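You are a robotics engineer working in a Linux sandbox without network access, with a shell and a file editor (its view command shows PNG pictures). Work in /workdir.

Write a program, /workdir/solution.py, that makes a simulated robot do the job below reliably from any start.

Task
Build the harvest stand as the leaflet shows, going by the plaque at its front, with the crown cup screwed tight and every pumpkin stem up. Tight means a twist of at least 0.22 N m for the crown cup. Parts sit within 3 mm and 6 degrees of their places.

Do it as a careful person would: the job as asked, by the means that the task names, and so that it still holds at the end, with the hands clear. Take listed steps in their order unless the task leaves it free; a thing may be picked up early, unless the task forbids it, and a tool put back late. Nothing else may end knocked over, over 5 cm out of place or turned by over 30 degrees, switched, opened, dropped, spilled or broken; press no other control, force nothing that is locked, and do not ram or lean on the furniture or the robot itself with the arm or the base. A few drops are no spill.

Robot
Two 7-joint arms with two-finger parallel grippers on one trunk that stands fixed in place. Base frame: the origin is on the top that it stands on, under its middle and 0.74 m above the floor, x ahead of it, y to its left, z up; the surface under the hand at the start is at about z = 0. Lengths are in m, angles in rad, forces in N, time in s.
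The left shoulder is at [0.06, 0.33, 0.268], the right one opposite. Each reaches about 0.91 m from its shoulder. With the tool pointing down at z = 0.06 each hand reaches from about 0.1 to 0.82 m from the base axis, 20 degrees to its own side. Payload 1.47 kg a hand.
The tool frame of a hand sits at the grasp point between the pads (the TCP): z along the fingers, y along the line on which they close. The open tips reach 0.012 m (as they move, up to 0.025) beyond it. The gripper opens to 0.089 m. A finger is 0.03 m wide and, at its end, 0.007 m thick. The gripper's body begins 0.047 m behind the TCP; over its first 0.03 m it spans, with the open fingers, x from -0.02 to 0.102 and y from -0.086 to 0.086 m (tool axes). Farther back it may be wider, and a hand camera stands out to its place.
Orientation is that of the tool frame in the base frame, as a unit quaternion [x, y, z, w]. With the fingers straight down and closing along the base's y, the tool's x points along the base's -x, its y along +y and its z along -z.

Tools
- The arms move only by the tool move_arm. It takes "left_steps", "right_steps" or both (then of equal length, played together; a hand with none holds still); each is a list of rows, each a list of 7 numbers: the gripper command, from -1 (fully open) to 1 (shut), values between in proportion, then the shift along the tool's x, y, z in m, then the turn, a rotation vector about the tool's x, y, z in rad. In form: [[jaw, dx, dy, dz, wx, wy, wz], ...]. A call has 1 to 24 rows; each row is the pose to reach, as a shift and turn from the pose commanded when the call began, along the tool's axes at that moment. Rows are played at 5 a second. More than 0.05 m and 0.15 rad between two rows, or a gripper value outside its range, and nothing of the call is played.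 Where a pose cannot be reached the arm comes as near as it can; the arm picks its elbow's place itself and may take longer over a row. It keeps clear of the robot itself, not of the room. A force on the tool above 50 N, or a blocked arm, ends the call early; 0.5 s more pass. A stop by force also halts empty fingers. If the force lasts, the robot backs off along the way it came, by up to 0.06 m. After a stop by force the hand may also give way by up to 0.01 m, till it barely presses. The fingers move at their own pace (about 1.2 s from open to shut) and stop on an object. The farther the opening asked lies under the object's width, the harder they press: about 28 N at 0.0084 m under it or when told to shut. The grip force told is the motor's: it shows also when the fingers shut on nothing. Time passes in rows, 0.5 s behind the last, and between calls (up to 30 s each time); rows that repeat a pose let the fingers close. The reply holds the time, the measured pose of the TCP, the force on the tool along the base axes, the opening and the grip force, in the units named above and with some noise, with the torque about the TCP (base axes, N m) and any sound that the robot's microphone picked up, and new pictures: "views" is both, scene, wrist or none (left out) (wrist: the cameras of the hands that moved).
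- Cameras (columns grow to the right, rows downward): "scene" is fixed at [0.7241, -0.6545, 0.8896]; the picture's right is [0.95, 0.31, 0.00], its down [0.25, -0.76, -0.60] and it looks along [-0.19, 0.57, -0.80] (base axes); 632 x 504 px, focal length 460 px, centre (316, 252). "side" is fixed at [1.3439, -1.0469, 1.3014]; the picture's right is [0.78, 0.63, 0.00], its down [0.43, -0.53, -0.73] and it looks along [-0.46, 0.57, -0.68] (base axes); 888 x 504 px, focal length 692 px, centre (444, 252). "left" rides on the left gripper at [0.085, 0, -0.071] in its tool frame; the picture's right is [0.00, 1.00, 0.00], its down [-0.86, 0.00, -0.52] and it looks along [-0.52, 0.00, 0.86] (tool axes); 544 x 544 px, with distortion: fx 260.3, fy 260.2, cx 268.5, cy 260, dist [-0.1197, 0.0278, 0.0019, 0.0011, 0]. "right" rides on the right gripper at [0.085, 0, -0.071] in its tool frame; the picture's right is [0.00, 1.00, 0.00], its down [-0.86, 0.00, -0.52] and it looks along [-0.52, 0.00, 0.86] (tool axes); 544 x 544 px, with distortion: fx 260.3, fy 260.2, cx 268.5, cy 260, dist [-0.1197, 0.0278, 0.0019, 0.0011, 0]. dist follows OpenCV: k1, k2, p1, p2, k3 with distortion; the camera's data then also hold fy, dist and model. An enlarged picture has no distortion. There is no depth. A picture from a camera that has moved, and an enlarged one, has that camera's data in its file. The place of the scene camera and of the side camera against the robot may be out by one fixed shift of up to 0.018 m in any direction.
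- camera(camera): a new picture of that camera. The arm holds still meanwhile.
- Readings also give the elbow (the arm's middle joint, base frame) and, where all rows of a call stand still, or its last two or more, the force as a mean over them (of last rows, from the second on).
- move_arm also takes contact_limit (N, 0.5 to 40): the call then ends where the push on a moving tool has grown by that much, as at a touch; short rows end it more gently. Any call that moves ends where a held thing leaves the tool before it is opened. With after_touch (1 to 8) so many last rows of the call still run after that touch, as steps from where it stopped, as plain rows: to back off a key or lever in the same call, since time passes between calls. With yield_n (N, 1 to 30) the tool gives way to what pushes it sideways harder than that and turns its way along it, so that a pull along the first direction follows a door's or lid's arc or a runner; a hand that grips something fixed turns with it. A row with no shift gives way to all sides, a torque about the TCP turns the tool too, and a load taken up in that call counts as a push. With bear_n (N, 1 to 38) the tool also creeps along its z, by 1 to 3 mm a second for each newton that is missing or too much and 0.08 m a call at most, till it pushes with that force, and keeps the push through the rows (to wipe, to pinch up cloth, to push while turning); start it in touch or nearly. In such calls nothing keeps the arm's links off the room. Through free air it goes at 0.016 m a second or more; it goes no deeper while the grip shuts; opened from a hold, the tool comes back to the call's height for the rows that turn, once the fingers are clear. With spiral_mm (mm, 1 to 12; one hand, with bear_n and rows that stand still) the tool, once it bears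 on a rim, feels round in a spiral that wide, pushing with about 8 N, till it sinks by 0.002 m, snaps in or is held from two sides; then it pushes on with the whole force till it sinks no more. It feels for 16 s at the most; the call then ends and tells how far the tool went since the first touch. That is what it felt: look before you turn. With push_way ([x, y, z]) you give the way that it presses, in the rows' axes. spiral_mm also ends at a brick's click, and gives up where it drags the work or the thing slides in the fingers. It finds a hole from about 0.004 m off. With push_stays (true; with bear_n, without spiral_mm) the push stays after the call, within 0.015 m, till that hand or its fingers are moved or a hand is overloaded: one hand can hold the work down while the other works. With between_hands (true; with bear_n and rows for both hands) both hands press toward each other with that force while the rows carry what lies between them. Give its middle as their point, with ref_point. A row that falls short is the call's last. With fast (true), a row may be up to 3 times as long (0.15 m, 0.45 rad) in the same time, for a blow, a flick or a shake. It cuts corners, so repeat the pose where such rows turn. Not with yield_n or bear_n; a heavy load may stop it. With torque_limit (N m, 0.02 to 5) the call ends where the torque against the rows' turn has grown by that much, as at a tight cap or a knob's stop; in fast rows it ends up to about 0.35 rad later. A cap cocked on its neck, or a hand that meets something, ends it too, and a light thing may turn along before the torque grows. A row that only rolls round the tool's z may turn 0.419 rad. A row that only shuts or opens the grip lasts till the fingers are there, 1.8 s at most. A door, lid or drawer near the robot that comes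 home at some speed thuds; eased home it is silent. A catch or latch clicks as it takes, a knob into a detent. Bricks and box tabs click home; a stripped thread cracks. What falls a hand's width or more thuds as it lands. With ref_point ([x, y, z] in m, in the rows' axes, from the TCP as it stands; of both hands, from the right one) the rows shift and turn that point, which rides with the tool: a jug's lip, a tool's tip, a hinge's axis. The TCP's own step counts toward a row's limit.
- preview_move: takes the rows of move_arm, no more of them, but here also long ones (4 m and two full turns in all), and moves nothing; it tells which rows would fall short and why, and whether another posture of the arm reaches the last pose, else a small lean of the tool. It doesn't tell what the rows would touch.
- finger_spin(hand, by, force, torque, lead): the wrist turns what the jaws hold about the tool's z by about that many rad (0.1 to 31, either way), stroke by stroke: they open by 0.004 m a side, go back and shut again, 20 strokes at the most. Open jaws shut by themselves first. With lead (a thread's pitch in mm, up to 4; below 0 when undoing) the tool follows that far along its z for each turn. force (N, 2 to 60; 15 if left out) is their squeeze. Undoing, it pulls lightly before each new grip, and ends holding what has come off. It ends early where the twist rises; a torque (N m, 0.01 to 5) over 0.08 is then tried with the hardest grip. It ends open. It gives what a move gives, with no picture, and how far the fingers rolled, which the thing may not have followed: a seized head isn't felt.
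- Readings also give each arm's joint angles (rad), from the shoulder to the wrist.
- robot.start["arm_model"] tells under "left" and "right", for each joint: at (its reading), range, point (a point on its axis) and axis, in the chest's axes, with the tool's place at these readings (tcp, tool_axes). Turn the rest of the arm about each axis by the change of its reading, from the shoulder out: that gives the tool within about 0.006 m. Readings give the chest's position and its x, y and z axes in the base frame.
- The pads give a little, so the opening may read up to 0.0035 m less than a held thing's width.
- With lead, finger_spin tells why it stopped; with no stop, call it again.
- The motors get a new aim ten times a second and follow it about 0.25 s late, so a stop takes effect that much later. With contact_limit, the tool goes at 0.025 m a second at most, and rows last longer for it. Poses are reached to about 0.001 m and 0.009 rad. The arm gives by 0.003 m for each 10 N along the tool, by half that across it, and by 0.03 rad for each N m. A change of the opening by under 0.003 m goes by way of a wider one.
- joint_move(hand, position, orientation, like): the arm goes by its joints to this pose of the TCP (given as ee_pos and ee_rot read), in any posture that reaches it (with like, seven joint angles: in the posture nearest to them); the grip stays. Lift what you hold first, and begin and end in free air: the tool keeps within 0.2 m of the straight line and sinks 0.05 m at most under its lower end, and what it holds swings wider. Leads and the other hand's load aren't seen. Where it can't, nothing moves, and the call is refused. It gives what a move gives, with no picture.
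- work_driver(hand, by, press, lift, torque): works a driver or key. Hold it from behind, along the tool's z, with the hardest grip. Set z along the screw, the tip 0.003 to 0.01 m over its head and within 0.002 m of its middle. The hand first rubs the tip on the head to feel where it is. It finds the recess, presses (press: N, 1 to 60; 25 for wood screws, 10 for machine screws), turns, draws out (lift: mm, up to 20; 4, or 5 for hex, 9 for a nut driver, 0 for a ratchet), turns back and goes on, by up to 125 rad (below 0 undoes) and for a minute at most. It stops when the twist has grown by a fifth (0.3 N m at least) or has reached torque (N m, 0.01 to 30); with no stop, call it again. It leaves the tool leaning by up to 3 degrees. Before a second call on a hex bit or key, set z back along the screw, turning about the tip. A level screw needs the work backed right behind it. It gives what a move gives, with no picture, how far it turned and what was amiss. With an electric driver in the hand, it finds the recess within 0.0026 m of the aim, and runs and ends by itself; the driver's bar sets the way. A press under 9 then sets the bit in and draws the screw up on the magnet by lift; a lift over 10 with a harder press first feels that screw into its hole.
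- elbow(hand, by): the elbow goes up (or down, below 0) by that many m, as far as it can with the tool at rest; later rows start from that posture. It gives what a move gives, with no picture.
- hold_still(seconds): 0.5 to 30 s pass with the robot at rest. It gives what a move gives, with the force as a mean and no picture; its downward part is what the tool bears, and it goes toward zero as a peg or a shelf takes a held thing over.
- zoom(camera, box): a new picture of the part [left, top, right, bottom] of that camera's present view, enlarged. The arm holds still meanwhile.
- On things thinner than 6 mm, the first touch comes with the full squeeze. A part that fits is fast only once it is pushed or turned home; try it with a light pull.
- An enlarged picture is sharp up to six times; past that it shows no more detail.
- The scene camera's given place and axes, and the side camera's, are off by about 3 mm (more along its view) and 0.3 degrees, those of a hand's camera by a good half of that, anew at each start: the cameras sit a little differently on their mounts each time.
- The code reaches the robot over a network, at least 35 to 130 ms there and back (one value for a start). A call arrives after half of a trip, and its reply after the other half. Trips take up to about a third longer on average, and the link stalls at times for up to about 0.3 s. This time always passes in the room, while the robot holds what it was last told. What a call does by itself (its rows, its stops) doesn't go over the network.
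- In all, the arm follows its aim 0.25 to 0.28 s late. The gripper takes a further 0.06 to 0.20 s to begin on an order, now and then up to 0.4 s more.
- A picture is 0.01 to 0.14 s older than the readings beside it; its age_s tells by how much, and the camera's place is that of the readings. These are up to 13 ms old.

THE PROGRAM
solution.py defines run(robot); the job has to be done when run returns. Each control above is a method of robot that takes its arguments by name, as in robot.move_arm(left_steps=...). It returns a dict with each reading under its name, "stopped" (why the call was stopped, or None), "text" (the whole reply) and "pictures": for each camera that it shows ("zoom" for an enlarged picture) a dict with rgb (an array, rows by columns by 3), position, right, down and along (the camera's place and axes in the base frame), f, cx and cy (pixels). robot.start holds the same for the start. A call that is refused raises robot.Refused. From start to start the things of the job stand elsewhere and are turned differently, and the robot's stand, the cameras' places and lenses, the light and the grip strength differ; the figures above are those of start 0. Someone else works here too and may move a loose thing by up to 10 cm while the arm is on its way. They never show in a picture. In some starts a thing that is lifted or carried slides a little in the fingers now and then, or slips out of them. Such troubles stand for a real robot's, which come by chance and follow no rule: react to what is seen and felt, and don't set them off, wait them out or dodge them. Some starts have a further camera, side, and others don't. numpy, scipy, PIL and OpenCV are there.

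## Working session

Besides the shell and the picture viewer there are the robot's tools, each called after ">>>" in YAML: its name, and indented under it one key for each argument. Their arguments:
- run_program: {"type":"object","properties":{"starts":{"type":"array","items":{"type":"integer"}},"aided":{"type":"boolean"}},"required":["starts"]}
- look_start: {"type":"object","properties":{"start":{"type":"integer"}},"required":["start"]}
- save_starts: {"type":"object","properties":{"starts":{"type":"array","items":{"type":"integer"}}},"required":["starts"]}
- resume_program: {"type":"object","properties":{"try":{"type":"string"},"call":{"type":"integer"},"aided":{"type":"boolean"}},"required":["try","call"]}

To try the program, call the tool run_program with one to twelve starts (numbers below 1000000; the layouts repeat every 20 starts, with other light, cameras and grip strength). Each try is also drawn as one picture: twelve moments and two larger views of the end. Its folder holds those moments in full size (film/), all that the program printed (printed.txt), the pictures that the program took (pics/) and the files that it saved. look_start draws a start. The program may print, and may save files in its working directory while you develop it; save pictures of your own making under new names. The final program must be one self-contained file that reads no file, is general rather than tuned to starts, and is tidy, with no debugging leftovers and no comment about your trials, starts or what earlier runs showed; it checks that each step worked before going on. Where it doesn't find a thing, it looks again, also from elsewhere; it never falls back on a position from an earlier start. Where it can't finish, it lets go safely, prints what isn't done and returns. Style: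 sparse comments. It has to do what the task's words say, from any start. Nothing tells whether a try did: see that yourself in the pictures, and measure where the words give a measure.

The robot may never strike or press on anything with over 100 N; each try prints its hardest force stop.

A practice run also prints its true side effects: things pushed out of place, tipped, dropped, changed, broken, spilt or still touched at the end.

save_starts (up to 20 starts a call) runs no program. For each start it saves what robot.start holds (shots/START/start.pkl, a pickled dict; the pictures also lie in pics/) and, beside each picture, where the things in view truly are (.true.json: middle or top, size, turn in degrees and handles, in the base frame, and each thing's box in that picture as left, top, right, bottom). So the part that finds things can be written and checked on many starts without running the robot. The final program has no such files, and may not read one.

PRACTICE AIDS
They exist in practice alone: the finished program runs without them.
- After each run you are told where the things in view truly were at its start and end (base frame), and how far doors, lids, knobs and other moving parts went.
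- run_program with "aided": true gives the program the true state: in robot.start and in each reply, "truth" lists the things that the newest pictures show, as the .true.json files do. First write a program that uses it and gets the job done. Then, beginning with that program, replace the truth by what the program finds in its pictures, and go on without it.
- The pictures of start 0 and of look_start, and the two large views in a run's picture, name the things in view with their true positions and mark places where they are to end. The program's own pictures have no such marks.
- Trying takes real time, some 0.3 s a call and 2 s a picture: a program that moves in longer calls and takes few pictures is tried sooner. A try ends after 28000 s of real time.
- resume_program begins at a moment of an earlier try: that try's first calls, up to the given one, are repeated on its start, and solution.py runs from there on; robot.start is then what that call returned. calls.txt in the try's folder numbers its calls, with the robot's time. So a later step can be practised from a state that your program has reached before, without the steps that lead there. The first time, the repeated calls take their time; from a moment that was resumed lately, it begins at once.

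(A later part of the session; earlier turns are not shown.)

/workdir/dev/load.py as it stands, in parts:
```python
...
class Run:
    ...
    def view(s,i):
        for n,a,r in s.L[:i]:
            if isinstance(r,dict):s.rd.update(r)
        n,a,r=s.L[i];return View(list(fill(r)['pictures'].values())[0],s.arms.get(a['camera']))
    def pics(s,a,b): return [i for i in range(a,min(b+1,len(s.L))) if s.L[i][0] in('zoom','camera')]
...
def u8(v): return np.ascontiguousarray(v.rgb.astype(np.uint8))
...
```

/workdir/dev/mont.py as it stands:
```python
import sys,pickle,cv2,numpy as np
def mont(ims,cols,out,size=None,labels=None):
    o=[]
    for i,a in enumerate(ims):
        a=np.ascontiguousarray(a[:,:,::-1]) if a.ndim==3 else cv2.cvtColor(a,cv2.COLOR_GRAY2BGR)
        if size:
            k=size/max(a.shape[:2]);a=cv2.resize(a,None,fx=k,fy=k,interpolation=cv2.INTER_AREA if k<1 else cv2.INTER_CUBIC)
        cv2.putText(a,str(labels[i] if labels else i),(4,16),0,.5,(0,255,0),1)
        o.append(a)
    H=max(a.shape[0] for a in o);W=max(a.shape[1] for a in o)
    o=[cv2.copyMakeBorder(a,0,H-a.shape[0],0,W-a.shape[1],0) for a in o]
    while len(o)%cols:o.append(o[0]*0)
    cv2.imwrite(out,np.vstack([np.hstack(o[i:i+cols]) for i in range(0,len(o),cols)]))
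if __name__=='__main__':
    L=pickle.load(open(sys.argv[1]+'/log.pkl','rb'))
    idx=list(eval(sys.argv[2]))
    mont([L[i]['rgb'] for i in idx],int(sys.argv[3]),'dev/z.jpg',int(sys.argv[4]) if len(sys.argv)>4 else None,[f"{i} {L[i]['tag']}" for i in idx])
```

```bash
cd /workdir; cat src/7_job.py; cat dev/ff.py; cat dev/load.py; cat dev/job2.py; cat dev/hook.py; cat dev/mk.sh dev/ed.py
```

```text
# ---------------------------------------------------------------- the job

ATTEMPTS = 6
PITCH_MM = 1.25
TIGHTENING, PROOF = 0.45, 0.27      # N m: asked of the wrist, and then to be measured on the cup


@dataclass(eq=False)
class Step:
    """A place of the leaflet: seat is in the frame of the part under it, which is met entry above the seat."""
    kind: Kind
    under: "Step" = None
    seat: np.ndarray = None
    entry: float = 0.0
    part: Part = None

    @property
    def support(self):
        return self.under.part

    @property
    def goal(self):
        return self.support.pose @ pose(self.seat)


def leaflet(base):
    """The steps of the leaflet in their order; the rings are counted from the plaque."""
    def in_rings(kind, plate, first):
        return [Step(kind, plate, distance * heading(bearing) + plate.kind.floor * UP, plate.kind.ring_height)
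                for bearing, distance, _ in plate.kind.rings[first::2]]

    def inside(kind, holders):
        return [Step(kind, h, h.kind.floor * UP, h.kind.height - h.kind.floor) for h in holders]

    def on_post(kind, z):
        return [Step(kind, base, z * UP, (STUD_TOP if kind is CROWN else POST_TOP) - z)]

    pots, deck, crown = in_rings(POT, base, 1), on_post(DECK, 0.119), on_post(CROWN, 0.1925)
    cups = in_rings(CUP, deck[0], 1)
    return (pots + inside(PLUG, pots) + in_rings(WHITE, base, 0) + on_post(LONG, BASE_TOP) + deck
            + cups + inside(CANDLE, cups) + in_rings(ORANGE, deck[0], 0)
            + on_post(SHORT, 0.143) + crown + inside(ORANGE, crown))


class Builder(Bench):

    # ---- choosing a grip

    def best_yaw(self, arm, part, T, tilt, spare, rise):
        """The cost and the hand's yaw for holding the part where it stands at T."""
        kind, foot = part.kind, T[:3, 3]
        body = hand_points(kind.width + spare)
        cylinders = [c for c in self.obstacles(part)
                     if c[4] > foot[2] + 0.012 and (norm(c[:2] - foot[:2]) > 0.01 or c[2] < 0.012)]
        yaws = yaw_of(T) + np.arange(0, 2 * PI, PI / 2 if kind.is_square else PI / 18)
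        return min((self.awkwardness(arm, grip_pose(kind, foot, yaw, tilt), body, cylinders, rise)
                    + 0.1 * abs(wrap(yaw - arm.bearing(foot))), yaw) for yaw in yaws)

    def plan(self, part, step):
        """The arm, its tilt and its yaws at both ends that suit a step best."""
        options = []
        for arm, tilt in product(self.arms, part.kind.tilts):
            pick_cost, pick_yaw = self.best_yaw(arm, part, part.pose, tilt, 0.022, 0.12)
            place_cost, place_yaw = self.best_yaw(arm, part, step.goal, tilt, 0.012, step.entry + 0.05)
            cost = pick_cost + place_cost + 2 * abs(tilt) + norm((part.foot - arm.shoulder)[:2])
            options.append((cost, arm, tilt, pick_yaw, place_yaw))
        return min(options, key=lambda option: option[0])[1:]

    # ---- handling

    def measure_held(self, arm):
        """Measures how the part lies between the fingers."""
        kind = self.held.kind
        view = arm.look(bounds(kind, arm.tool @ self.in_hand, 0.016))
        T, match = find_held(view, kind, view.tool @ self.in_hand)
        change = inverse(view.tool @ self.in_hand) @ T  #DBG
        dbg("   held", change[:3, 3] * 1000, np.degrees(turn_of(change)), match, arm.gap * 1000)  #DBG
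        self.in_hand = inverse(view.tool) @ T

    def pick(self, arm, part, yaw, tilt):
        kind = part.kind
        turn = yaw - yaw_of(part.pose)
        arm.opening = kind.width + 0.022
        hover = kind.height - kind.pinch + 0.028 + 0.012 * (kind is DECK)
        self.travel(arm, raised(grip_pose(kind, part.foot, yaw, tilt), hover + 0.06))
        part.pose, match = pinpoint(self.look_at(arm, part, 0.03), kind, part.pose, 0.018)
        dbg("  far", match)  #DBG
        if match > 0.45:
            arm.move(raised(grip_pose(kind, part.foot, yaw, tilt), hover))
            part.pose, match = pinpoint(self.look_at(arm, part, 0.014), kind, part.pose)
        dbg("  pick", part.foot * 1000, match)  #DBG
        if match <= 0.45:
            raise Trouble(f"the {kind.name} is not where it was")
        if kind.is_square:
            yaw = yaw_of(part.pose) + turn
        grip = grip_pose(kind, part.foot, yaw, tilt)
        arm.move(raised(grip, hover), grip, contact_limit=5)
        arm.grip(kind.width)
        dbg("   gap", arm.gap * 1000, float(arm.read("finger_force")), (inverse(grip) @ arm.tool)[:3, 3] * 1000, arm.read("ft_force"))  #DBG
        self.held, part.support = part, None
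        self.in_hand = pose(apply(inverse(arm.tool), part.foot) * [1, 0, 1], turn_of(inverse(grip) @ upright(0, 0, 0, yaw)))
        arm.move(raised(arm.tool, 0.004), raised(arm.tool, 0.02))
        self.measure_held(arm)

    def sight_support(self, arm, step):
        """Measures the part that is to carry the held one; tells whether it showed where it was."""
        support = step.support
        view = self.look_at(arm, support, points=apply(support.pose, POST_END) if step.kind in (DECK, SHORT, CROWN) else None)
        T, match = fit([view], support.kind, support.pose, on_table(support.kind) * [0.3, 0.3, 0, 0, 0, 0.05])
        dbg("   support", (apply(T, step.seat) - step.goal[:3, 3])[:2] * 1000, np.degrees(yaw_of(inverse(support.pose) @ T)), match, len(outline(view, support.kind, T)[0]))  #DBG
        if match > 0.5:
            self.shift(support, T)
        return match > 0.5

    def lower(self, arm, step, seated):
        """Lowers the held part to its seat, feeling for the bore where it goes over the post."""
        def above():
            return arm.tool[2, 3] - seated[2, 3]

        support, end = step.support, -0.001
        if support.kind in (POT, CROWN):
            lowest = apply(seated, hand_points(arm.gap))[:, 2].min()
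            end = max(end, support.foot[2] + support.kind.height + 0.001 - lowest)
        heights = np.r_[np.arange(step.entry - 0.002, end + 0.003, -0.02), end + 0.003, end + 0.001, end, end]
        on_post = step.kind.is_square or step.kind is CROWN
        arm.play([raised(seated, height) for height in heights], contact_limit=6 if on_post else 4)
        dbg("   down", (arm.tool - seated)[:3, 3] * 1000, arm.read("ft_force"))  #DBG
        deep_enough = 0.0095 if step.kind is CROWN else end + 0.004
        for _ in range(3 * on_post):
            if above() > deep_enough:
                arm.play([arm.tool] * 3, bear_n=8, spiral_mm=3, push_way=(-arm.tool[2, :3]).tolist())
                dbg("   spiral", (arm.tool - seated)[:3, 3] * 1000, LOG[-1][2]["stopped"])  #DBG
            if above() > deep_enough:
                arm.play([raised(arm.tool, height - above()) for height in heights[-4:]], contact_limit=6)
                dbg("   down", (arm.tool - seated)[:3, 3] * 1000, arm.read("ft_force"))  #DBG
        if above() > deep_enough:
            raise Trouble(f"the {step.kind.name} did not go down to its seat")
        if not on_post:
            arm.settle(raised(seated, above()), self.in_hand[:3, 3], 0.0006)

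    def place(self, arm, step, yaw):
        part, kind = self.held, step.kind
        turn = upright(0, 0, 0, yaw - yaw_of(step.goal))

        def aim(height):
            return raised(step.goal @ turn @ inverse(self.in_hand), height)

        def lookout():
            aside = 0.13 * (kind is DECK) * heading(yaw + arm.side * PI / 2)
            return pose(aside) @ aim(step.entry + (0.07 if kind is CROWN else 0.05))

        self.travel(arm, lookout())
        if not self.sight_support(arm, step):
            self.find_stand(arm)
            self.travel(arm, lookout())
            if not self.sight_support(arm, step) and not step.support.kind.rings:
                raise Trouble(f"the {step.support.kind.name} is not in its place")
        self.measure_held(arm)
        if kind.is_square:
            arm.move(aim(step.entry + 0.05), aim(step.entry + 0.02))
        arm.move(aim(step.entry + 0.003), contact_limit=4)
        self.measure_held(arm)
        arm.settle(aim(step.entry + 0.002), self.in_hand[:3, 3], 0.0004 if kind.is_square else 0.0008)
        self.lower(arm, step, aim(0.0))
        if kind is CROWN:
            self.screw(arm, step)
        self.release(arm)
        part.support, part.pose = step.support, step.goal

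    def release(self, arm):
        kind = self.held.kind
        arm.set_opening(kind.width + 0.012)
        self.held = None
        arm.move(raised(arm.tool, 0.02), raised(arm.tool, kind.height - kind.pinch + 0.06 + 0.06 * (kind is DECK)))

    def screw(self, arm, step):
        """Starts the crown cup on its thread, runs it down, and measures the twist that it then holds."""
        axis = step.goal
        arm.play([axis @ upright(0, 0, 0, -0.1 * k) @ inverse(axis) @ arm.tool for k in range(1, 13)], bear_n=4)
        dbg("   started", (arm.tool @ self.in_hand - axis)[:3, 3] * 1000, LOG[-1][2]["stopped"])  #DBG
        foot = np.r_[axis[:2, 3], axis[2, 3] + 0.007]
        arm.set_opening(CROWN.width + 0.012)
        for _ in range(8):
            arm.swing(grip_pose(CROWN, foot, arm.bearing(foot), 0.0))
            reply = arm.call("finger_spin", hand=arm.name, by=15, lead=PITCH_MM, torque=TIGHTENING)
            dbg("   spin", reply["stopped"], reply.get("fingers rolled"), (arm.tool @ self.in_hand - axis)[:3, 3] * 1000)  #DBG
            foot[2] = max(foot[2] - 0.003, axis[2, 3])
            if reply["stopped"] and self.twist(arm) >= PROOF:
                return
        raise GiveUp("the crown cup did not come tight")

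    @staticmethod
    def twist(arm):
        """The twist that the crown cup bears in a grip light enough for a calm reading."""
        arm.set_opening(CROWN.width - 0.006)
        twists = [0.0, 0.0]
        while len(twists) < 12 and min(twists[-2:]) < PROOF:
            arm.play([arm.tool @ upright(0, 0, 0, 0.02)])
            twists.append(arm.read("ft_torque")[2])
        dbg("   twist", np.array(twists), float(arm.read("finger_force")))  #DBG
        arm.set_opening(CROWN.width + 0.012)
        return min(twists[-2:])

    # ---- steps

    def misfit(self, arm, step, part):
        """How far a part that has just been let go stands from its place."""
        T, match = pinpoint(self.look_at(arm, part, 0.02), part.kind, part.pose)
        dbg("   check", (T - step.goal)[:2, 3] * 1000, np.degrees(yaw_of(inverse(step.goal) @ T)), match)  #DBG
        if match < 0.4:
            raise Trouble(f"the {part.kind.name} does not stand in its place")
        part.pose = T
        return norm((T - step.goal)[:2, 3])

    def recover(self, arm, part):
        """Rises clear after a trouble; a part that is not in the hand is forgotten, to be looked for anew."""
        arm.call("hold_still", seconds=1.0)
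        if not arm.loaded:
            self.held = None
            self.parts.remove(part)
            arm.set_opening(part.kind.width + 0.012)
        arm.play([raised(arm.tool, np.clip(HIGH - arm.tool[2, 3], 0, 0.1))])

    def install(self, step):
        part = None
        for attempt in range(ATTEMPTS):
            if not self.held:
                if part not in self.parts:
                    part = self.find(step.kind, part and part.foot)
                arm, tilt, pick_yaw, place_yaw = self.plan(part, step)
                dbg(step.kind.name, arm.name, "tilt", tilt, np.degrees(wrap(np.array([pick_yaw, place_yaw]))))  #DBG
            try:
                if not self.held:
                    self.pick(arm, part, pick_yaw, tilt)
                self.place(arm, step, place_yaw)
                if self.misfit(arm, step, part) < 0.0016 + 0.0002 * attempt or step.kind in (PLUG, LONG, DECK, SHORT, CROWN):
                    step.part = part
                    return
            except Trouble as trouble:
                print(f"{trouble}; trying again")
                dbg("TROUBLE", str(trouble))  #DBG
                if self.held:
                    part.pose = arm.tool @ self.in_hand
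                self.recover(arm, part)
        raise GiveUp(f"the {step.kind.name} could not be set in its place")

    def build(self):
        base = Step(BASE)
        steps = leaflet(base)
        self.survey()
        self.confirm_plaque(self.arms[-1])
        base.part = self.base
        for step in steps:
            self.install(step)
        for arm in self.arms:
            self.park(arm)


def run(robot):
    Builder(robot).build()
from load import *
def about(point,turn): return pose(point,turn)@pose(-point)
def attitudes(kind):
    out=[]
    for tilt in np.arange(5 if kind.is_square or kind is CANDLE else 9)*PI/8:
        n=max(round((22 if kind.is_square else 16)*np.sin(tilt)),1)
        out+=[upright(0,0,0,k*2*PI/n)@pose([0,0,0],[0,tilt,0])@upright(*-kind.middle,roll*PI/6) for k in range(n) for roll in range(1+2*kind.is_square)]
    return out
def skinmap(v,kind): return v.colours[kind.skin]
def middle(K):return K.middle
def skin(views,kind,pts):
    seen=np.array([v.shows(pts) for v in views])
    sc=np.array([v.sample(v.project(pts),cv2.GaussianBlur(v.colours[kind.skin],(0,0),.008*v.scale(pts.mean(0)))) for v in views])
    return np.where(seen,sc,1).min(0)*(seen.sum(0)>1)
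def rate(views,kind,T):
    sc=[]
    for v in views:
        p=outline(v,kind,T)[0]
        if len(p)<10:continue
        q=apply(T,kind.middle+np.vstack([k*(p-kind.middle) for k in(.55,.85)]))
        top=.9 if kind.rims and apply(inverse(T),v.eye)[2]<0 and not kind.soles else 1
        sc.append((likeness(v,kind,T,np.zeros((1,3)),.0005)[0]*top,v.sample(v.project(q),v.colours[kind.skin]).mean(),len(p)))
    sc=np.array(sc).reshape(-1,3)
    return (sc[:,:2].T@sc[:,2])/max(sc[:,2].sum(),1)
def cube(step): return np.array(list(product(np.arange(-2,3)*step,repeat=3)))
def find_any(views,kind,centre,reach,parts):
    cyl=np.array([c for p in parts for c in p.cylinders()])
    for v in views:v.hiders=[(x,y,r-.001,lo+.002,hi-.002) for x,y,r,lo,hi in cyl]
    pts=np.vstack([ground_grid(centre,reach,.004,z).reshape(-1,3) for z in np.arange(.013,.19,.008)])
    pts=pts[pts[:,2]<np.maximum(ceiling(pts,cyl[cyl[:,2]>.012],.02),.01)+.033]
    inside=((norm(pts[:,None,:2]-cyl[:,:2])<cyl[:,2]+.008)&(pts[:,2:]>cyl[:,3]-.008)&(pts[:,2:]<cyl[:,4]+.008)).any(1)
    pts=pts[~inside];s=skin(views,kind,pts);pts=pts[s>.3]
    tiles=np.floor(pts[:,:2]/.06).astype(int)@[1,1000];found=[];A=attitudes(kind)
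    showing=lambda c:[v for v in views if v.shows(c)]
    for t in np.unique(tiles):
        p=pts[tiles==t];c=p[norm(p-p.mean(0)).argmin()]
        found+=sweep(showing(c),kind,[pose(c)@a for a in A],p-c,.0015)[:6]
    for N,turn,step,grain in((48,.2,.002,.001),(16,.1,.001,.0007),(8,.05,.0005,.0005)):
        found.sort(key=lambda f:-f[0])
        turns=[about(kind.middle,turn*np.array(w)) for w in product((0,-1,1),(0,-1,1),(0,-1,1)[:1+2*kind.is_square])]
        found=[sweep(vs,kind,[T@w for w in turns],cube(step),grain)[0] for _,T in found[:N] if len(vs:=showing(apply(T,kind.middle)))>1]
    res=[]
    for s0,T in found:
        vs=showing(apply(T,kind.middle));a,b=rate(vs,kind,T)
        res.append((a*b,T,fit(vs,kind,T,.1*on_table(kind),(kind.grain*1.5,))[1] if vs else 0,a,len(vs),b))
    return sorted(res,key=lambda f:-f[0]),len(np.unique(tiles))
if __name__=='__main__':
    out={};par=int(sys.argv[1]);cv2.setNumThreads(1)
    if os.path.exists(f'ff{par}.pkl'):out=pickle.load(open(f'ff{par}.pkl','rb'))
    for n,e in enumerate(drops()):
        if n%2!=par or len(sys.argv)>2 and not any(a in e['kind'] for a in sys.argv[2:]):continue
        K=KINDS[e['kind']];views=[e['R'].view(i) for i in e['idx']];t0=time.time()
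        res,nt=find_any(views,K,e['c'],.18,[Part(KINDS[k],T) for k,T,_ in e['parts']]);out[n]=res
        t=e['true'];f=lambda r:'%.2f m%.2f l%.2f v%d sk%.2f %s t%d'%(r[0],r[2],r[3],r[4],r[5],np.round(apply(r[1],K.height/2*UP)*1000),np.degrees(np.arccos(np.clip(r[1][2,2],-1,1))))
        other=[r for r in res if norm(apply(r[1],middle(K))-apply(res[0][1],middle(K)))>.03]
        print(K.name.replace(' ','_'),n,'%.0fs'%(time.time()-t0),t and (np.round(np.array(t['centre'])*1000).astype(int).tolist(),t['tilt']),'|',res and f(res[0]),'|',other and f(other[0]),flush=True)
        pickle.dump(out,open(f'ff{par}.pkl','wb'))
import glob,pickle,json,sys,os,time
sys.path.insert(0,'/workdir/dev')
from mont import mont
for _f in sorted(glob.glob('/workdir/src/[0-9]*.py')): exec(compile(open(_f).read(),_f,'exec'))
def start(i): return pickle.load(open(f'/workdir/shots/{i}/start.pkl','rb'))
def truth(i):
    d={}
    for f in glob.glob(f'/workdir/shots/{i%20}/pics/*.true.json'):
        for t in json.load(open(f))['things']: d[(t['name'],tuple(t['centre']))]=t
    return list(d.values())
def runlog(d): return pickle.load(open(d+'/log.pkl','rb'))
def draw(im,view,kind,T,col=(0,0,255),k=1,r=4):
    p,n,b=outline(view,kind,T)
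    for u in view.project(apply(T,p)): cv2.circle(im,tuple(np.round(((u+.5)*k-.5)*8).astype(int)),r,col,-1,cv2.LINE_AA,3)
    return im
def replies(d):
    L=runlog(d);files=sorted(glob.glob(d+'/pics/*.png'),key=lambda f:int(os.path.basename(f).split('_')[0]))
    nums=sorted({int(os.path.basename(f).split('_')[0]) for f in files});k=0
    for n,a,r in L:
        if isinstance(r,dict) and r['pictures']:
            for c,p in r['pictures'].items(): p['file']=f'{d}/pics/{nums[k]:03d}_{c}.png' if k<len(nums) else None
            k+=1
    return L
def fill(r):
    r=dict(r);r['pictures']={c:dict(p,rgb=np.ascontiguousarray(cv2.imread(p['file'])[:,:,::-1])) for c,p in r['pictures'].items()};return r
class Run:
    def __init__(s,d):
        d=glob.glob(f'/workdir/runs/{d}')[0];s.L=replies(d);s.state=pickle.load(open(d+'/state.pkl','rb'));st=fill(s.L[0][2]);s.rd=dict(st)
        s.arms={h:Arm(type('R',(),{'start':st}),s.rd,h) for h in('left','right')}
        for h,a in s.arms.items():a.mount,a.cast=s.state['arms'][h]
    def view(s,i):
        for n,a,r in s.L[:i]:
            if isinstance(r,dict):s.rd.update(r)
        n,a,r=s.L[i];return View(list(fill(r)['pictures'].values())[0],s.arms.get(a['camera']))
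    def pics(s,a,b): return [i for i in range(a,min(b+1,len(s.L))) if s.L[i][0] in('zoom','camera')]
    def show(s,idx,cols=4,size=400): mont([u8(s.view(i)) for i in idx],cols,'/workdir/dev/z.jpg',size,idx)
NAMES={'thumb pot':POT,'thyme plug':PLUG,'baby pumpkin':WHITE,'long spacer':LONG,'short spacer':SHORT,'round deck':DECK,'candle cup':CUP,'beeswax candle':CANDLE,'stand base':BASE}
def parts(i):
    o=[(NAMES[t['name']],upright(*t['centre'][:2],t['foot_top_z'][0],np.radians(t['yaw']-90))) for t in truth(i)]
    D=[T for k,T in o if k is DECK][0]
    for k,x,y in((CANDLE,.505,.35),(ORANGE,.6,.135),(ORANGE,.6,.209),(ORANGE,.6,.282),(CROWN,.593,.363)): o.append((k,D@upright(x-.407,y-.225,0)))
    return o
def sview(s,c): return Arm(type('R',(),{'start':s}),s,c).lens if c in('left','right') else View(s['pictures'][c])
def unkeep(d):
    v=View.__new__(View);v.__dict__.update(d);v.rgb=v.rgb.astype(np.float32);return v
KINDS={k.name:k for k in [BASE,*KIT]}
def u8(v): return np.ascontiguousarray(v.rgb.astype(np.uint8))
np.set_printoptions(precision=2,suppress=True,linewidth=200)
def records(pat,**w):
    for d in sorted(glob.glob('/workdir/runs/'+pat)):
        if not os.path.exists(d+'/rec.pkl'):continue
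        R=Run(os.path.basename(d))
        for e in pickle.load(open(d+'/rec.pkl','rb')):
            if all(e[k] in (v if isinstance(v,tuple) else (v,)) for k,v in w.items()):
                e['view']=R.view(e['i']);e['view'].hiders=e['hiders'];e['run']=os.path.basename(d);e['R']=R
                c=[t for t in e['truth'] or [] if t['name'] in NAMES and NAMES[t['name']].name==e['kind']]
                e['true']=min(c,key=lambda t:norm(np.array(t['centre'])-e['T'][:3,3])) if c else None
                yield e
def drops(pat='022_*'):
    for d in sorted(glob.glob('/workdir/runs/'+pat)):
        R=Run(os.path.basename(d))
        for e in pickle.load(open(d+'/drops.pkl','rb')):
            i=e['idx'][0];j=max(k for k in range(i) if R.L[k][0]=='zoom' and k<i-1)
            tool=R.view(j).tool[:3,3];tr=R.L[j][2].get('truth') or []
            same=lambda L:[t for t in L if t['name'] in NAMES and NAMES[t['name']].name==e['kind']]
            after={tuple(t['centre']):t for k in e['idx'] for t in same(R.L[k][2].get('truth') or [])}
            old={tuple(t['centre']) for k in range(j+1) if isinstance(R.L[k][2],dict) for t in same(R.L[k][2].get('truth') or [])}
            new=[t for c,t in after.items() if all(norm(np.array(c)-o)>.0015 for o in old)]
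            e['true']=min(new,key=lambda t:norm((t['centre']-e['c'])[:2])) if new else None
            e['R']=R;e['run']=os.path.basename(d);yield e


def run(robot):
    import pickle
    b=Builder(robot);rng=np.random.default_rng(int(robot.start['pictures']['scene']['rgb'].sum())%10000)
    base=Step(BASE);steps=leaflet(base);b.survey();base.part=b.base
    drops=[];upper=rng.random()<.55
    def tru(p,T):
        return None
    for step in steps:
        K=step.kind
        if upper and K in(POT,PLUG,WHITE):continue
        if not upper and K is DECK:continue
        try:
            if step.under.part and (K in(LONG,DECK) and upper or K not in(LONG,SHORT,CROWN) and rng.random()<.35):
                b.install(step);continue
            if not b.loose(K):continue
            if not upper and K in(CUP,CANDLE,ORANGE) and rng.random()<.5:continue
            part=b.find(K)
            if not step.under.part:step=Step(K,base,np.array([.05,0,.13 if K is not PLUG else .04]),.02)
            arm,tilt,y0,y1=b.plan(part,step)
            b.pick(arm,part,y0,tilt)
            goal=raised(step.goal@upright(0,0,0,y1-yaw_of(step.goal))@inverse(b.in_hand),step.entry+.05)
            hops=[arm.tool];sw,mv=arm.swing,arm.move
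            other=[a for a in b.arms if a is not arm][0];b.park(other)
            arm.swing=arm.move=lambda T:hops.append(T)
            b.glide(arm,goal);arm.swing,arm.move=sw,mv
            k=rng.integers(2,len(hops)) if len(hops)>2 else 1
            arm.move(hops[1])
            for T in hops[2:k]:arm.swing(T)
            way=between(arm.tool,hops[k],8);n=rng.integers(0,4)
            rows=arm.rows(way)
            for r in list(rows.values())[0][n:]:r[0]=-1
            arm.loaded=False;arm.opening=OPEN
            arm.call('move_arm',fast=True,**rows);arm.call('hold_still',seconds=3)
            b.held=None;b.parts.remove(part)
            c=(way[n+1]@b.in_hand)[:3,3];idx=[]
            for yaw in arm.bearing(c)+np.array([-1.8,0,1.8]):
                b.travel(arm,b.viewpoint(arm,c,yaw,.39,.11))
                arm.look(c*[1,1,0]+circle(.19,.04));idx.append(len(LOG)-1)
            drops.append(dict(kind=K.name,c=c,idx=idx,parts=[(p.kind.name,p.pose,p.support is not None) for p in b.parts]))
            pickle.dump(drops,open('drops.pkl','wb'))
        except (Trouble,GiveUp) as e:
            dbg('T',str(e))
            for a in b.arms:a.set_opening(OPEN)
            b.held=None


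_run=run
def run(robot):
    import pickle,time,traceback
    log=[]
    def strip(r):
        r=dict(r);r['pictures']={c:{k:v for k,v in p.items() if k!='rgb'} for c,p in r.get('pictures',{}).items()};return r
    st=dict(robot.start)
    if 'left' not in st.get('pictures',{}) or 'right' not in st['pictures']:
        st.update(robot.hold_still(seconds=0.5));st['pictures']={c:robot.camera(camera=c)['pictures'][c] for c in('left','right','scene')}
    class W:
        start=st;Refused=robot.Refused
        def __getattr__(s,n):
            def f(**k):
                try:r=getattr(robot,n)(**k)
                except robot.Refused as e:
                    log.append((n,k,str(e)));raise
                log.append((n,k,strip(r)));return r
            return f
    log.append(('start',{},strip(robot.start)))
    globals()['LOG']=log
    t=time.time();c=time.process_time()
    init=Builder.__init__
    def keep(s,r):
        init(s,r);globals()['B']=s
    Builder.__init__=keep
    try:_run(W())
    except Exception as e: traceback.print_exc(file=open('dbg.txt','a'));print(repr(e))
    finally:
        pickle.dump(dict(arms={a.name:(a.mount,a.cast) for a in B.arms},parts=[(p.kind.name,p.pose) for p in B.parts],clutter=B.clutter and B.clutter.heights),open('state.pkl','wb'))
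        pickle.dump(log,open('log.pkl','wb'));print('real %.0f cpu %.0f'%(time.time()-t,time.process_time()-c))
cd /workdir
if [ "$1" = final ]; then cat src/*.py | grep -v '#DBG' > solution.py; else cat src/*.py $@ dev/hook.py > solution.py; fi
python3 -c "import solution"
def sub(f,*pairs):
    f='/workdir/'+f;s=open(f).read()
    for a,b in zip(pairs[::2],pairs[1::2]):
        assert s.count(a)==1,(s.count(a),a)
        s=s.replace(a,b)
    open(f,'w').write(s)
def between(f,a,b,new):
    f='/workdir/'+f;s=open(f).read();assert s.count(a)==1,(s.count(a),a)
    i=s.index(a);j=s.index(b,i+1) if b else len(s)
    open(f,'w').write(s[:i]+new+s[j:])
```

```bash
cd /workdir; sh dev/mk.sh; wc -l solution.py; cat dev/t.py dev/t6.py dev/ff.sh
```

```text
1426 solution.py
from load import *
import load
from collections import defaultdict
rng=np.random.default_rng(0);out=defaultdict(list)
for e in records('018_*'):
    t=e['true'];K=KINDS[e['kind']];v=e['view']
    if t['tilt']>3 or norm((t['centre']-e['T'][:3,3])[:2])>.02:continue
    foot=np.array(t['centre'])-[0,0,t['size'][2]/2]
    T0=upright(*foot,hand_angles(v.tool)[0])
    if e['fn']=='pinpoint':
        T0[2,3]=e['T'][2,3];P=T0@pose([*rng.uniform(-.005,.005,2),0])
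    else:P=T0@pose([rng.uniform(-.003,.003),0,rng.uniform(-.003,.003)])
    for sat in (.02,.05,.1):
        load.SAT=sat;v.fields={}
        T,m=(pinpoint if e['fn']=='pinpoint' else find_held)(v,K,P)
        d=apply(inverse(T0)@T,K.height/2*UP)-K.height/2*UP
        out[e['kind'],e['caller'],sat].append(np.r_[d*1000,m])
        if norm(d[:2])>.003 and sat==.05:print(e['run'],e['i'],e['kind'],e['caller'],d*1000,m)
for k in sorted(out):
    a=np.array(out[k]);print(k,len(a),np.median(a,0),a.std(0),'max',np.abs(a[:,:3]).max(0),a[:,3].min().round(2))
from ff import *
out={**pickle.load(open('ff0.pkl','rb')),**pickle.load(open('ff1.pkl','rb'))}
ims=[];lab=[]
for n,e in enumerate(drops()):
    if n not in eval(sys.argv[1]):continue
    K=KINDS[e['kind']];t=e['true'];c=np.array(t['centre']) if t else apply(out[n][0][1],middle(K))
    for i in e['idx']:
        v=e['R'].view(i);k=3;im=cv2.resize(u8(v),None,fx=k,fy=k,interpolation=cv2.INTER_CUBIC);sk=cv2.resize((skinmap(v,K)*255).astype(np.uint8),None,fx=k,fy=k)
        near=[r for r in out[n] if norm(r[1][:3,3]-c)<.07]
        if near:draw(im,v,K,near[0][1],(0,255,255),k,6)
        u=v.project(c)*k;r=int(.06*v.scale(c)*k)
        for a in(im,sk):ims.append(cv2.getRectSubPix(a,(2*r,2*r),tuple(map(float,u))));lab.append(n)
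mont(ims,6,'/workdir/dev/z.jpg',220,lab)
export OMP_NUM_THREADS=1 OPENBLAS_NUM_THREADS=1; python3 ff.py 0 "$@" > o0 2>&1 & python3 ff.py 1 "$@" > o1 2>&1; wait; sort -k1,1 -k2n o0 o1 | tr -s ' '
```

>>> run_program:
  starts: [1,16,17,18]
  aided: true

```text
start 1: the program ran to its end; ended at 437 s after 343 calls; force stops 0; side effects: none; picture: runs/023_start1/film.png
truly, at the start (base frame, m): stand base middle [0.458, -0.035, 0.103], turned 136.0 degrees; thumb pot middle [0.827, -0.27, 0.031], turned 134.0 degrees; thyme plug middle [0.763, -0.332, 0.049], turned 134.0 degrees; baby pumpkin middle [0.691, -0.402, 0.029], turned 134.0 degrees; thumb pot middle [0.761, -0.202, 0.031], turned 134.0 degrees; thyme plug middle [0.697, -0.264, 0.049], turned 134.0 degrees; baby pumpkin middle [0.625, -0.333, 0.029], turned 174.0 degrees; thumb pot middle [0.696, -0.133, 0.031], turned 134.0 degrees; thyme plug middle [0.631, -0.195, 0.049], turned 134.0 degrees; baby pumpkin middle [0.559, -0.265, 0.029], turned -146.0 degrees; long spacer middle [0.06, 0.152, 0.056], turned 135.0 degrees; short spacer middle [0.11, 0.202, 0.033], turned 135.0 degrees; round deck middle [0.199, 0.093, 0.02], turned 135.0 degrees; candle cup middle [0.343, 0.117, 0.019], turned 135.0 degrees; beeswax candle middle [0.238, 0.221, 0.031], turned 135.0 degrees; candle cup middle [0.29, 0.17, 0.019], turned 135.0 degrees
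truly, at the end (base frame, m): stand base middle [0.458, -0.035, 0.103], turned 136.0 degrees; thumb pot middle [0.54, -0.056, 0.047], turned -170.0 degrees; thyme plug middle [0.54, -0.056, 0.07], turned -128.0 degrees; baby pumpkin middle [0.482, -0.117, 0.045], turned 161.0 degrees; thumb pot middle [0.4, -0.095, 0.047], turned 71.0 degrees; thyme plug middle [0.399, -0.096, 0.07], turned -159.0 degrees; baby pumpkin middle [0.375, -0.015, 0.045], turned -9.0 degrees; thumb pot middle [0.434, 0.046, 0.047], turned 106.0 degrees; thyme plug middle [0.435, 0.046, 0.07], turned -163.0 degrees; baby pumpkin middle [0.516, 0.026, 0.045], turned -100.0 degrees; long spacer middle [0.06, 0.152, 0.056], turned 135.0 degrees; short spacer middle [0.11, 0.202, 0.033], turned 135.0 degrees; round deck middle [0.199, 0.093, 0.02], turned 135.0 degrees; candle cup middle [0.343, 0.117, 0.019], turned 135.0 degrees; beeswax candle middle [0.238, 0.221, 0.031], turned 135.0 degrees; candle cup middle [0.29, 0.17, 0.019], turned 135.0 degrees
GiveUp('no long spacer was found')
real 451 cpu 30

start 16: the program ran to its end; ended at 959 s after 646 calls; force stops 0; side effects: none; picture: runs/023_start16/film.png
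truly, at the start (base frame, m): stand base middle [0.482, -0.039, 0.103], turned 92.0 degrees; thumb pot middle [0.586, -0.449, 0.031], turned 92.0 degrees; thyme plug middle [0.497, -0.452, 0.049], turned 92.0 degrees; baby pumpkin middle [0.397, -0.456, 0.029], turned 92.0 degrees; thumb pot middle [0.583, -0.354, 0.031], turned 92.0 degrees; thyme plug middle [0.494, -0.357, 0.049], turned 92.0 degrees; baby pumpkin middle [0.393, -0.361, 0.029], turned 132.0 degrees; thumb pot middle [0.579, -0.259, 0.031], turned 92.0 degrees; thyme plug middle [0.49, -0.262, 0.049], turned 92.0 degrees; baby pumpkin middle [0.39, -0.266, 0.029], turned 172.0 degrees; long spacer middle [0.354, 0.375, 0.056], turned 88.0 degrees; short spacer middle [0.424, 0.372, 0.033], turned 88.0 degrees; round deck middle [0.407, 0.233, 0.02], turned 88.0 degrees; candle cup middle [0.522, 0.145, 0.019], turned 88.0 degrees; beeswax candle middle [0.527, 0.293, 0.031], turned 88.0 degrees; candle cup middle [0.525, 0.22, 0.019], turned 88.0 degrees
truly, at the end (base frame, m): stand base middle [0.482, -0.039, 0.103], turned 92.0 degrees; thumb pot middle [0.527, -0.11, 0.047], turned 85.0 degrees; thyme plug middle [0.527, -0.111, 0.07], turned 92.0 degrees; baby pumpkin middle [0.443, -0.113, 0.045], turned 139.0 degrees; thumb pot middle [0.398, -0.042, 0.047], turned 134.0 degrees; thyme plug middle [0.396, -0.041, 0.07], turned 164.0 degrees; baby pumpkin middle [0.436, 0.033, 0.045], turned -121.0 degrees; thumb pot middle [0.522, 0.037, 0.047], turned 85.0 degrees; thyme plug middle [0.522, 0.036, 0.07], turned 68.0 degrees; baby pumpkin middle [0.567, -0.036, 0.045], turned 104.0 degrees; long spacer middle [0.482, -0.039, 0.071], turned -178.0 degrees; short spacer middle [0.483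, -0.038, 0.168], turned 92.0 degrees; round deck middle [0.482, -0.039, 0.131], turned -178.0 degrees; candle cup middle [0.48, 0.016, 0.138], turned 70.0 degrees; beeswax candle middle [0.481, 0.016, 0.154], turned 70.0 degrees; candle cup middle [0.484, -0.092, 0.138], turned 61.0 degrees
the left arm was stopped: stopped in row 5 (left hand): the force on the tool changed by as much as was asked; the commanded pose now lies on the row's line, as far along as the tool got; trying again
real 1114 cpu 33

start 17: the program ran to its end; ended at 830 s after 670 calls; force stops 0; side effects: harvest short is still touched; picture: runs/023_start17/film.png
truly, at the start (base frame, m): stand base middle [0.437, -0.045, 0.103], turned 136.0 degrees; thumb pot middle [0.796, -0.233, 0.031], turned 139.0 degrees; thyme plug middle [0.737, -0.3, 0.049], turned 139.0 degrees; baby pumpkin middle [0.672, -0.376, 0.029], turned 139.0 degrees; thumb pot middle [0.724, -0.171, 0.031], turned 139.0 degrees; thyme plug middle [0.665, -0.238, 0.049], turned 139.0 degrees; baby pumpkin middle [0.6, -0.314, 0.029], turned 179.0 degrees; thumb pot middle [0.652, -0.108, 0.031], turned 139.0 degrees; thyme plug middle [0.593, -0.176, 0.049], turned 139.0 degrees; baby pumpkin middle [0.528, -0.252, 0.029], turned -141.0 degrees; long spacer middle [0.06, 0.152, 0.056], turned 135.0 degrees; short spacer middle [0.11, 0.202, 0.033], turned 135.0 degrees; round deck middle [0.199, 0.093, 0.02], turned 135.0 degrees; candle cup middle [0.343, 0.117, 0.019], turned 135.0 degrees; beeswax candle middle [0.238, 0.221, 0.031], turned 135.0 degrees; candle cup middle [0.29, 0.17, 0.019], turned 135.0 degrees
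truly, at the end (base frame, m): stand base middle [0.437, -0.045, 0.103], turned 136.0 degrees; thumb pot middle [0.379, -0.106, 0.047], turned 85.0 degrees; thyme plug middle [0.521, -0.066, 0.07], turned -128.0 degrees; baby pumpkin middle [0.462, -0.127, 0.045], turned 135.0 degrees; thumb pot middle [0.521, -0.066, 0.047], turned 158.0 degrees; thyme plug middle [0.378, -0.104, 0.07], turned 151.0 degrees; baby pumpkin middle [0.356, -0.024, 0.045], turned -15.0 degrees; thumb pot middle [0.414, 0.035, 0.047], turned -175.0 degrees; thyme plug middle [0.413, 0.036, 0.07], turned -163.0 degrees; baby pumpkin middle [0.496, 0.016, 0.045], turned -90.0 degrees; long spacer middle [0.437, -0.045, 0.072], turned -46.0 degrees; short spacer middle [0.44, -0.036, 0.303], turned -96.0 degrees; round deck middle [0.438, -0.044, 0.131], turned 46.0 degrees; candle cup middle [0.4, -0.006, 0.138], turned 111.0 degrees; beeswax candle middle [0.4, -0.007, 0.154], turned 131.0 degrees; candle cup middle [0.476, -0.083, 0.138], turned 90.0 degrees
the thumb pot is not where it was; trying again
the right arm was stopped: stopped in row 5 (right hand): the force on the tool changed by as much as was asked; the commanded pose now lies on the row's line, as far along as the tool got; trying again
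the right arm was stopped: stopped in row 5 (right hand): the force on the tool changed by as much as was asked; the commanded pose now lies on the row's line, as far along as the tool got; trying again
the stand was not found again; trying again
the stand was not found again; trying again
the stand was not found again; trying again
the stand was not found again; trying again
the stand was not found again; trying again
the stand was not found again; trying again
GiveUp('the short spacer could not be set in its place')
real 950 cpu 38

start 18: the program ran to its end; ended at 926 s after 603 calls; force stops 0; side effects: none; picture: runs/023_start18/film.png
truly, at the start (base frame, m): stand base middle [0.486, -0.042, 0.103], turned 91.0 degrees; thumb pot middle [0.591, -0.461, 0.031], turned 90.0 degrees; thyme plug middle [0.502, -0.461, 0.049], turned 90.0 degrees; baby pumpkin middle [0.402, -0.462, 0.029], turned 90.0 degrees; thumb pot middle [0.591, -0.366, 0.031], turned 90.0 degrees; thyme plug middle [0.502, -0.366, 0.049], turned 90.0 degrees; baby pumpkin middle [0.402, -0.366, 0.029], turned 130.0 degrees; thumb pot middle [0.591, -0.271, 0.031], turned 90.0 degrees; thyme plug middle [0.502, -0.271, 0.049], turned 90.0 degrees; baby pumpkin middle [0.402, -0.271, 0.029], turned 170.0 degrees; long spacer middle [0.35, 0.365, 0.056], turned 90.0 degrees; short spacer middle [0.42, 0.365, 0.033], turned 90.0 degrees; round deck middle [0.407, 0.225, 0.02], turned 90.0 degrees; candle cup middle [0.525, 0.14, 0.019], turned 90.0 degrees; beeswax candle middle [0.525, 0.288, 0.031], turned 90.0 degrees; candle cup middle [0.525, 0.215, 0.019], turned 90.0 degrees
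truly, at the end (base frame, m): stand base middle [0.486, -0.042, 0.103], turned 91.0 degrees; thumb pot middle [0.529, -0.115, 0.047], turned 82.0 degrees; thyme plug middle [0.531, -0.117, 0.07], turned 52.0 degrees; baby pumpkin middle [0.445, -0.116, 0.045], turned -8.0 degrees; thumb pot middle [0.4, -0.045, 0.047], turned 131.0 degrees; thyme plug middle [0.4, -0.044, 0.07], turned 172.0 degrees; baby pumpkin middle [0.443, 0.03, 0.045], turned -129.0 degrees; thumb pot middle [0.526, 0.032, 0.047], turned 111.0 degrees; thyme plug middle [0.527, 0.032, 0.07], turned 69.0 degrees; baby pumpkin middle [0.571, -0.041, 0.045], turned 111.0 degrees; long spacer middle [0.486, -0.043, 0.071], turned -179.0 degrees; short spacer middle [0.486, -0.042, 0.168], turned 91.0 degrees; round deck middle [0.486, -0.042, 0.131], turned -178.0 degrees; candle cup middle [0.484, 0.013, 0.138], turned 72.0 degrees; beeswax candle middle [0.483, 0.013, 0.154], turned 72.0 degrees; candle cup middle [0.488, -0.097, 0.138], turned 53.0 degrees
real 1067 cpu 30
```

```bash
cd /workdir/runs; echo S1; (head -5; echo ...; tail -22) < 023_start1/dbg.txt; echo S17; grep -n -B7 -A3 TROUBLE 023_start17/dbg.txt | cut -c1-200 | head -90; echo S16; grep -B8 -A8 TROUBLE 023_start16/dbg.txt | cut -c1-200
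```

```text
S1
18 calib left 0.66 [0.78, 0.53, 0.6] [458.36, -35.2, 0.0] 46.38 [-0.19, -0.99, 2.06] [2.83, 3.15, -1.54]
48 calib right 0.9 [0.8, 0.56, 0.55] [458.04, -35.42, 0.0] 46.17 [-0.34, -0.91, 2.15] [3.76, -1.11, -1.33]
64 missing ['long spacer']
67 plaque 0.33
67 thumb pot right tilt 0.17 [20.0, -3.83]
...
268    gap 50.5 27.9 [-0.15, -1.97, 0.1] [0.4, -0.4, -0.6]
270    held [-0.32, -0.1, -0.0] [-0.0, -0.0, -0.0] 0.8 50.5
275    support [-0.35, 0.1] 0.06 0.85 310
276    held [-0.11, -0.04, -0.0] [-0.0, 0.0, -0.0] 0.76 50.5
278    held [0.08, -0.03, -0.0] [0.0, 0.0, -0.0] 0.71 50.5
279    down [0.22, 0.25, 0.0] [-0.3, 0.3, -0.5]
282    check [0.15, 0.21] 0.0 0.73
Traceback (most recent call last):
  File "solution.py", line 1422, in run
    try:_run(W())
        ~~~~^^^^^
  File "solution.py", line 1394, in run
    Builder(robot).build()
    ~~~~~~~~~~~~~~~~~~~~^^
  File "solution.py", line 1388, in build
    self.install(step)
    ~~~~~~~~~~~~^^^^^^
  File "solution.py", line 1363, in install
    part = self.find(step.kind, part and part.foot)
  File "solution.py", line 1112, in find
    raise GiveUp(f"no {kind.name} was found")
<run_path>.GiveUp: no long spacer was found
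S17
11-79    held [0.01, 0.01, 0.0] [0.0, 0.0, 0.0] 0.8 51.3
12-81    held [-0.01, -0.04, 0.0] [-0.0, -0.0, 0.0] 0.88 51.3
13-83    down [-0.32, 0.48, 0.0] [0.3, 1.1, 1.0]
14-88    check [0.14, -0.82] -0.0 0.93
15-88 thumb pot right tilt 0.17 [50.0, 16.14]
16-92   far 0.99
17-94   pick [716.3, -173.2, 8.0] 0.08
18:94 TROUBLE the thumb pot is not where it was
19-97 thumb pot right tilt 0.48 [40.0, -13.86]
20-99   far 0.93
21-101   pick [796.3, -232.92, 8.0] 0.94
--
117-344    held [-0.08, -0.01, 0.12] [-0.01, 0.04, 0.02] 0.96 36.0
118-345    down [-0.86, 0.44, 23.81] [1.6, 2.5, -0.8]
119-346    spiral [0.14, 0.94, -0.09] None
120-349    check [-0.13, 0.63] -1.49 1.0
121-349 round deck right tilt 0.5 [134.93, 46.01]
122-360   far 0.93
123-362   pick [199.34, 93.6, 8.0] 0.97
124:363 TROUBLE the right arm was stopped: stopped in row 5 (right hand): the force on the tool changed by as much as was asked; the commanded pose now lies on the row's line, as far along as the tool
125-371    registered round deck [199.66, 93.27, 8.0] 1.97
126-371 round deck right tilt 0.5 [134.95, 46.01]
127-374   far 0.93
128-376   pick [199.39, 93.65, 8.0] 0.97
129:377 TROUBLE the right arm was stopped: stopped in row 5 (right hand): the force on the tool changed by as much as was asked; the commanded pose now lies on the row's line, as far along as the tool
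130-385    registered round deck [199.66, 93.3, 8.0] 1.97
131-385 round deck right tilt 0.5 [134.96, 46.01]
132-388   far 0.91
--
203-567   pick [109.16, 201.53, 8.0] 1.0
204-569    gap 28.2 27.7 [-0.52, -0.08, 0.58] [-1.3, 0.9, 0.5]
205-571    held [-0.03, -0.4, -0.66] [-0.61, -0.09, -0.27] 0.99 28.2
206-576    support [0.0, 0.0] 0.0 0.0 0
207-581    stand 0.03 0.19 [356.51, 42.97, 119.0]
208-584    stand 0.04 0.1 [315.8, -114.3, 119.0]
209-588    stand 0.03 0.07 [537.58, 35.42, 119.0]
210:588 TROUBLE the stand was not found again
211-592    support [0.0, 0.0] 0.0 0.0 0
212-597    stand 0.02 0.0 [348.77, 53.71, 119.0]
213-600    stand 0.03 0.11 [350.07, -163.0, 119.0]
214-604    stand 0.03 0.05 [498.93, 76.15, 119.0]
215:604 TROUBLE the stand was not found again
216-608    support [0.0, 0.0] 0.0 0.0 0
217-613    stand 0.02 0.16 [548.11, -72.85, 119.0]
218-616    stand 0.03 0.22 [327.65, -169.77, 119.0]
219-620    stand 0.03 0.09 [502.69, 66.32, 119.0]
220:620 TROUBLE the stand was not found again
221-624    support [0.0, 0.0] 0.0 0.0 0
222-629    stand 0.03 0.08 [347.74, 48.85, 119.0]
223-632    stand 0.03 0.1 [315.82, -168.57, 119.0]
224-636    stand 0.04 0.06 [506.14, 65.41, 119.0]
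225:636 TROUBLE the stand was not found again
226-640    support [0.0, 0.0] 0.0 0.0 0
227-645    stand 0.03 0.0 [351.77, 48.71, 119.0]
228-648    stand 0.03 0.11 [319.22, -170.75, 119.0]
229-652    stand 0.04 0.07 [538.64, 36.77, 119.0]
230:652 TROUBLE the stand was not found again
231-656    support [0.0, 0.0] 0.0 0.0 0
232-661    stand 0.02 0.0 [333.77, 74.71, 119.0]
233-664    stand 0.03 0.16 [350.6, -163.57, 119.0]
234-668    stand 0.03 0.04 [545.5, 65.66, 119.0]
235:668 TROUBLE the stand was not found again
236-Traceback (most recent call last):
237-  File "solution.py", line 1422, in run
238-    try:_run(W())
S16
342    support [1.21, 0.61] 0.03 0.97 33
343    held [-6.69, 0.02, -1.69] [-0.11, 3.96, 0.12] 0.94 36.1
346    held [-0.05, 0.0, 0.98] [0.06, -0.05, 0.09] 0.99 36.1
348    down [-0.17, -1.11, 0.31] [-0.3, 0.5, 0.3]
351    check [0.03, -1.0] 0.14 1.0
351 round deck left tilt 0.5 [-91.75, 1.93]
356   far 0.91
358   pick [406.69, 232.42, 8.0] 0.96
359 TROUBLE the left arm was stopped: stopped in row 5 (left hand): the force on the tool changed by as much as was asked; the commanded pose now lies on the row's line, as far along as the tool got
367    registered round deck [407.24, 233.44, 8.0] 1.96
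367 round deck left tilt 0.5 [-91.74, 1.93]
371   far 0.89
373   pick [406.76, 232.6, 8.0] 0.95
375    gap 28.0 22.9 [0.32, 0.02, 0.55] [0.5, -1.1, 0.0]
377    held [0.22, -0.21, -0.29] [0.45, 0.65, 0.01] 0.9 28.0
381    support [-0.83, -0.28] 0.05 0.79 58
382    held [-0.14, 0.05, 0.05] [-0.29, -0.52, -0.07] 0.93 28.0
```

View /workdir/runs/023_start17/film.png

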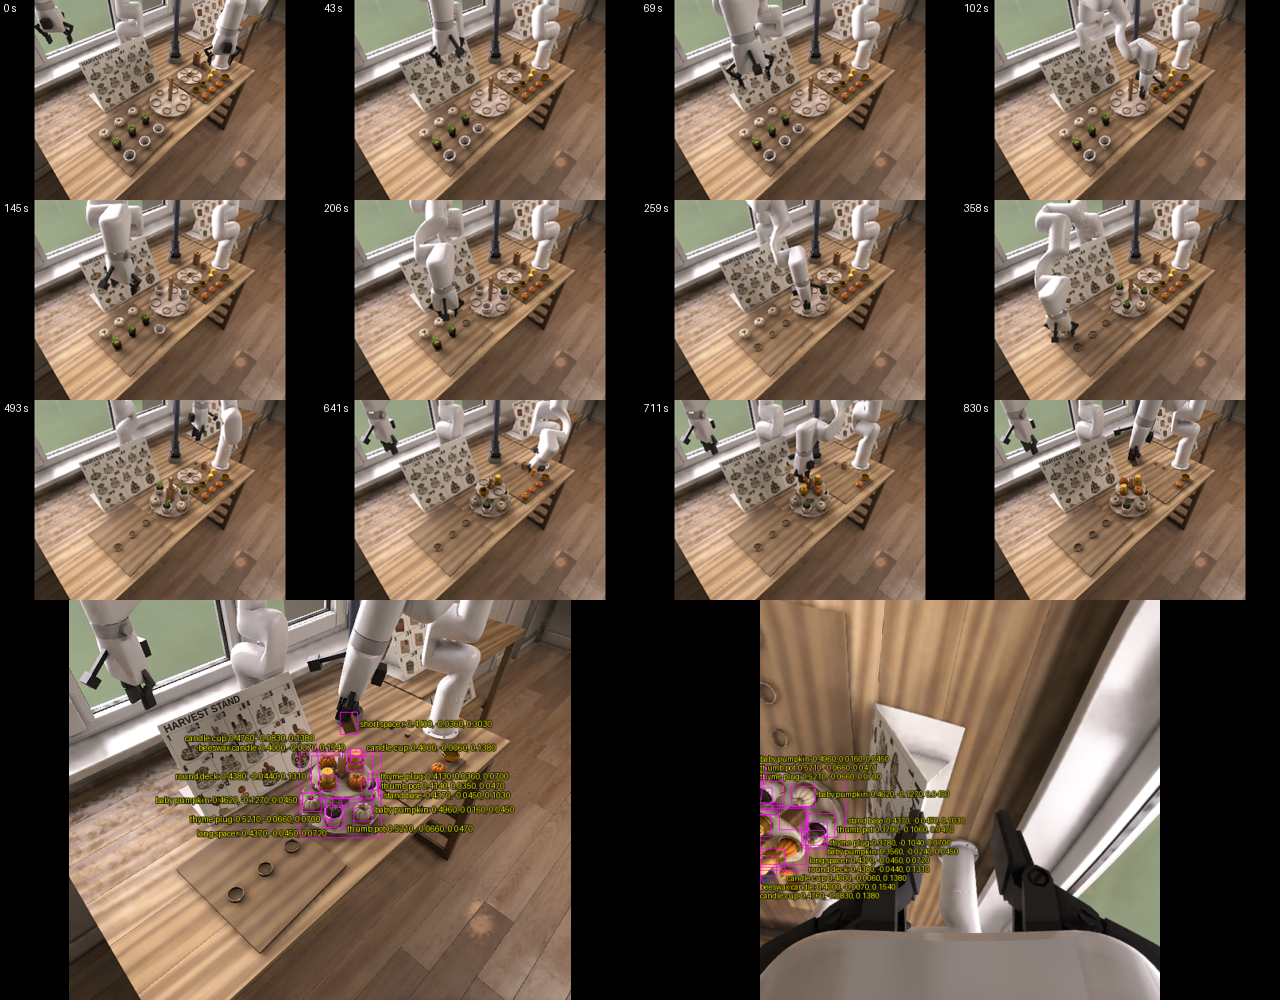

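```bash
cd /workdir/dev; cat > t1.py <<'E'
from load import *
R=Run('023_start1');print(R.pics(19,40),R.pics(283,343))
ims=[u8(R.view(i)) for i in [p for p in R.pics(19,40) if R.L[p][0]=='zoom']+R.pics(283,343)[:2]]
R=Run('023_start17');ims+=[u8(R.view(i)) for i in (576,580,583,362)]
mont(ims,4,'/workdir/dev/z.jpg',480,list(range(8)))
for d,idx in(('023_start17',(363,377,391)),('023_start16',(359,374))):
    R=Run(d)
    for i in idx:
        n,a,r=R.L[i];h='left' if 'left_steps' in a else 'right';print(n,r[h+'_ee_pos'],r[h+'_ft_force'],r[h+'_ft_torque'],r[h+'_finger_gap'],r['stopped'] and r['stopped'][:20],len(a.get(h+'_steps',[])))
E
python3 t1.py
```

```text
[21, 23, 25, 26, 28, 30, 31, 33, 39] [288, 290, 293, 295, 298, 300, 304, 306, 315, 317, 323, 325, 330, 332, 335, 337, 340, 343]
move_arm [0.2035, 0.0909, 0.0481] [-0.5, -1.0, 1.1] [0.01, -0.01, -0.01] 0.0499 stopped in row 5 (ri 5
move_arm [0.2025, 0.0907, 0.0485] [-0.7, 0.4, 0.6] [-0.01, -0.04, 0.0] 0.0494 stopped in row 5 (ri 5
move_arm [0.2035, 0.0902, 0.0476] [-0.2, -1.2, 2.4] [0.03, -0.04, -0.01] 0.0495 None 5
move_arm [0.4072, 0.2385, 0.048] [-0.9, 0.8, 1.0] [0.0, 0.05, 0.01] 0.0499 stopped in row 5 (le 5
move_arm [0.4082, 0.2383, 0.0467] [-0.7, 0.1, 3.2] [0.01, -0.07, 0.04] 0.0502 None 5
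```

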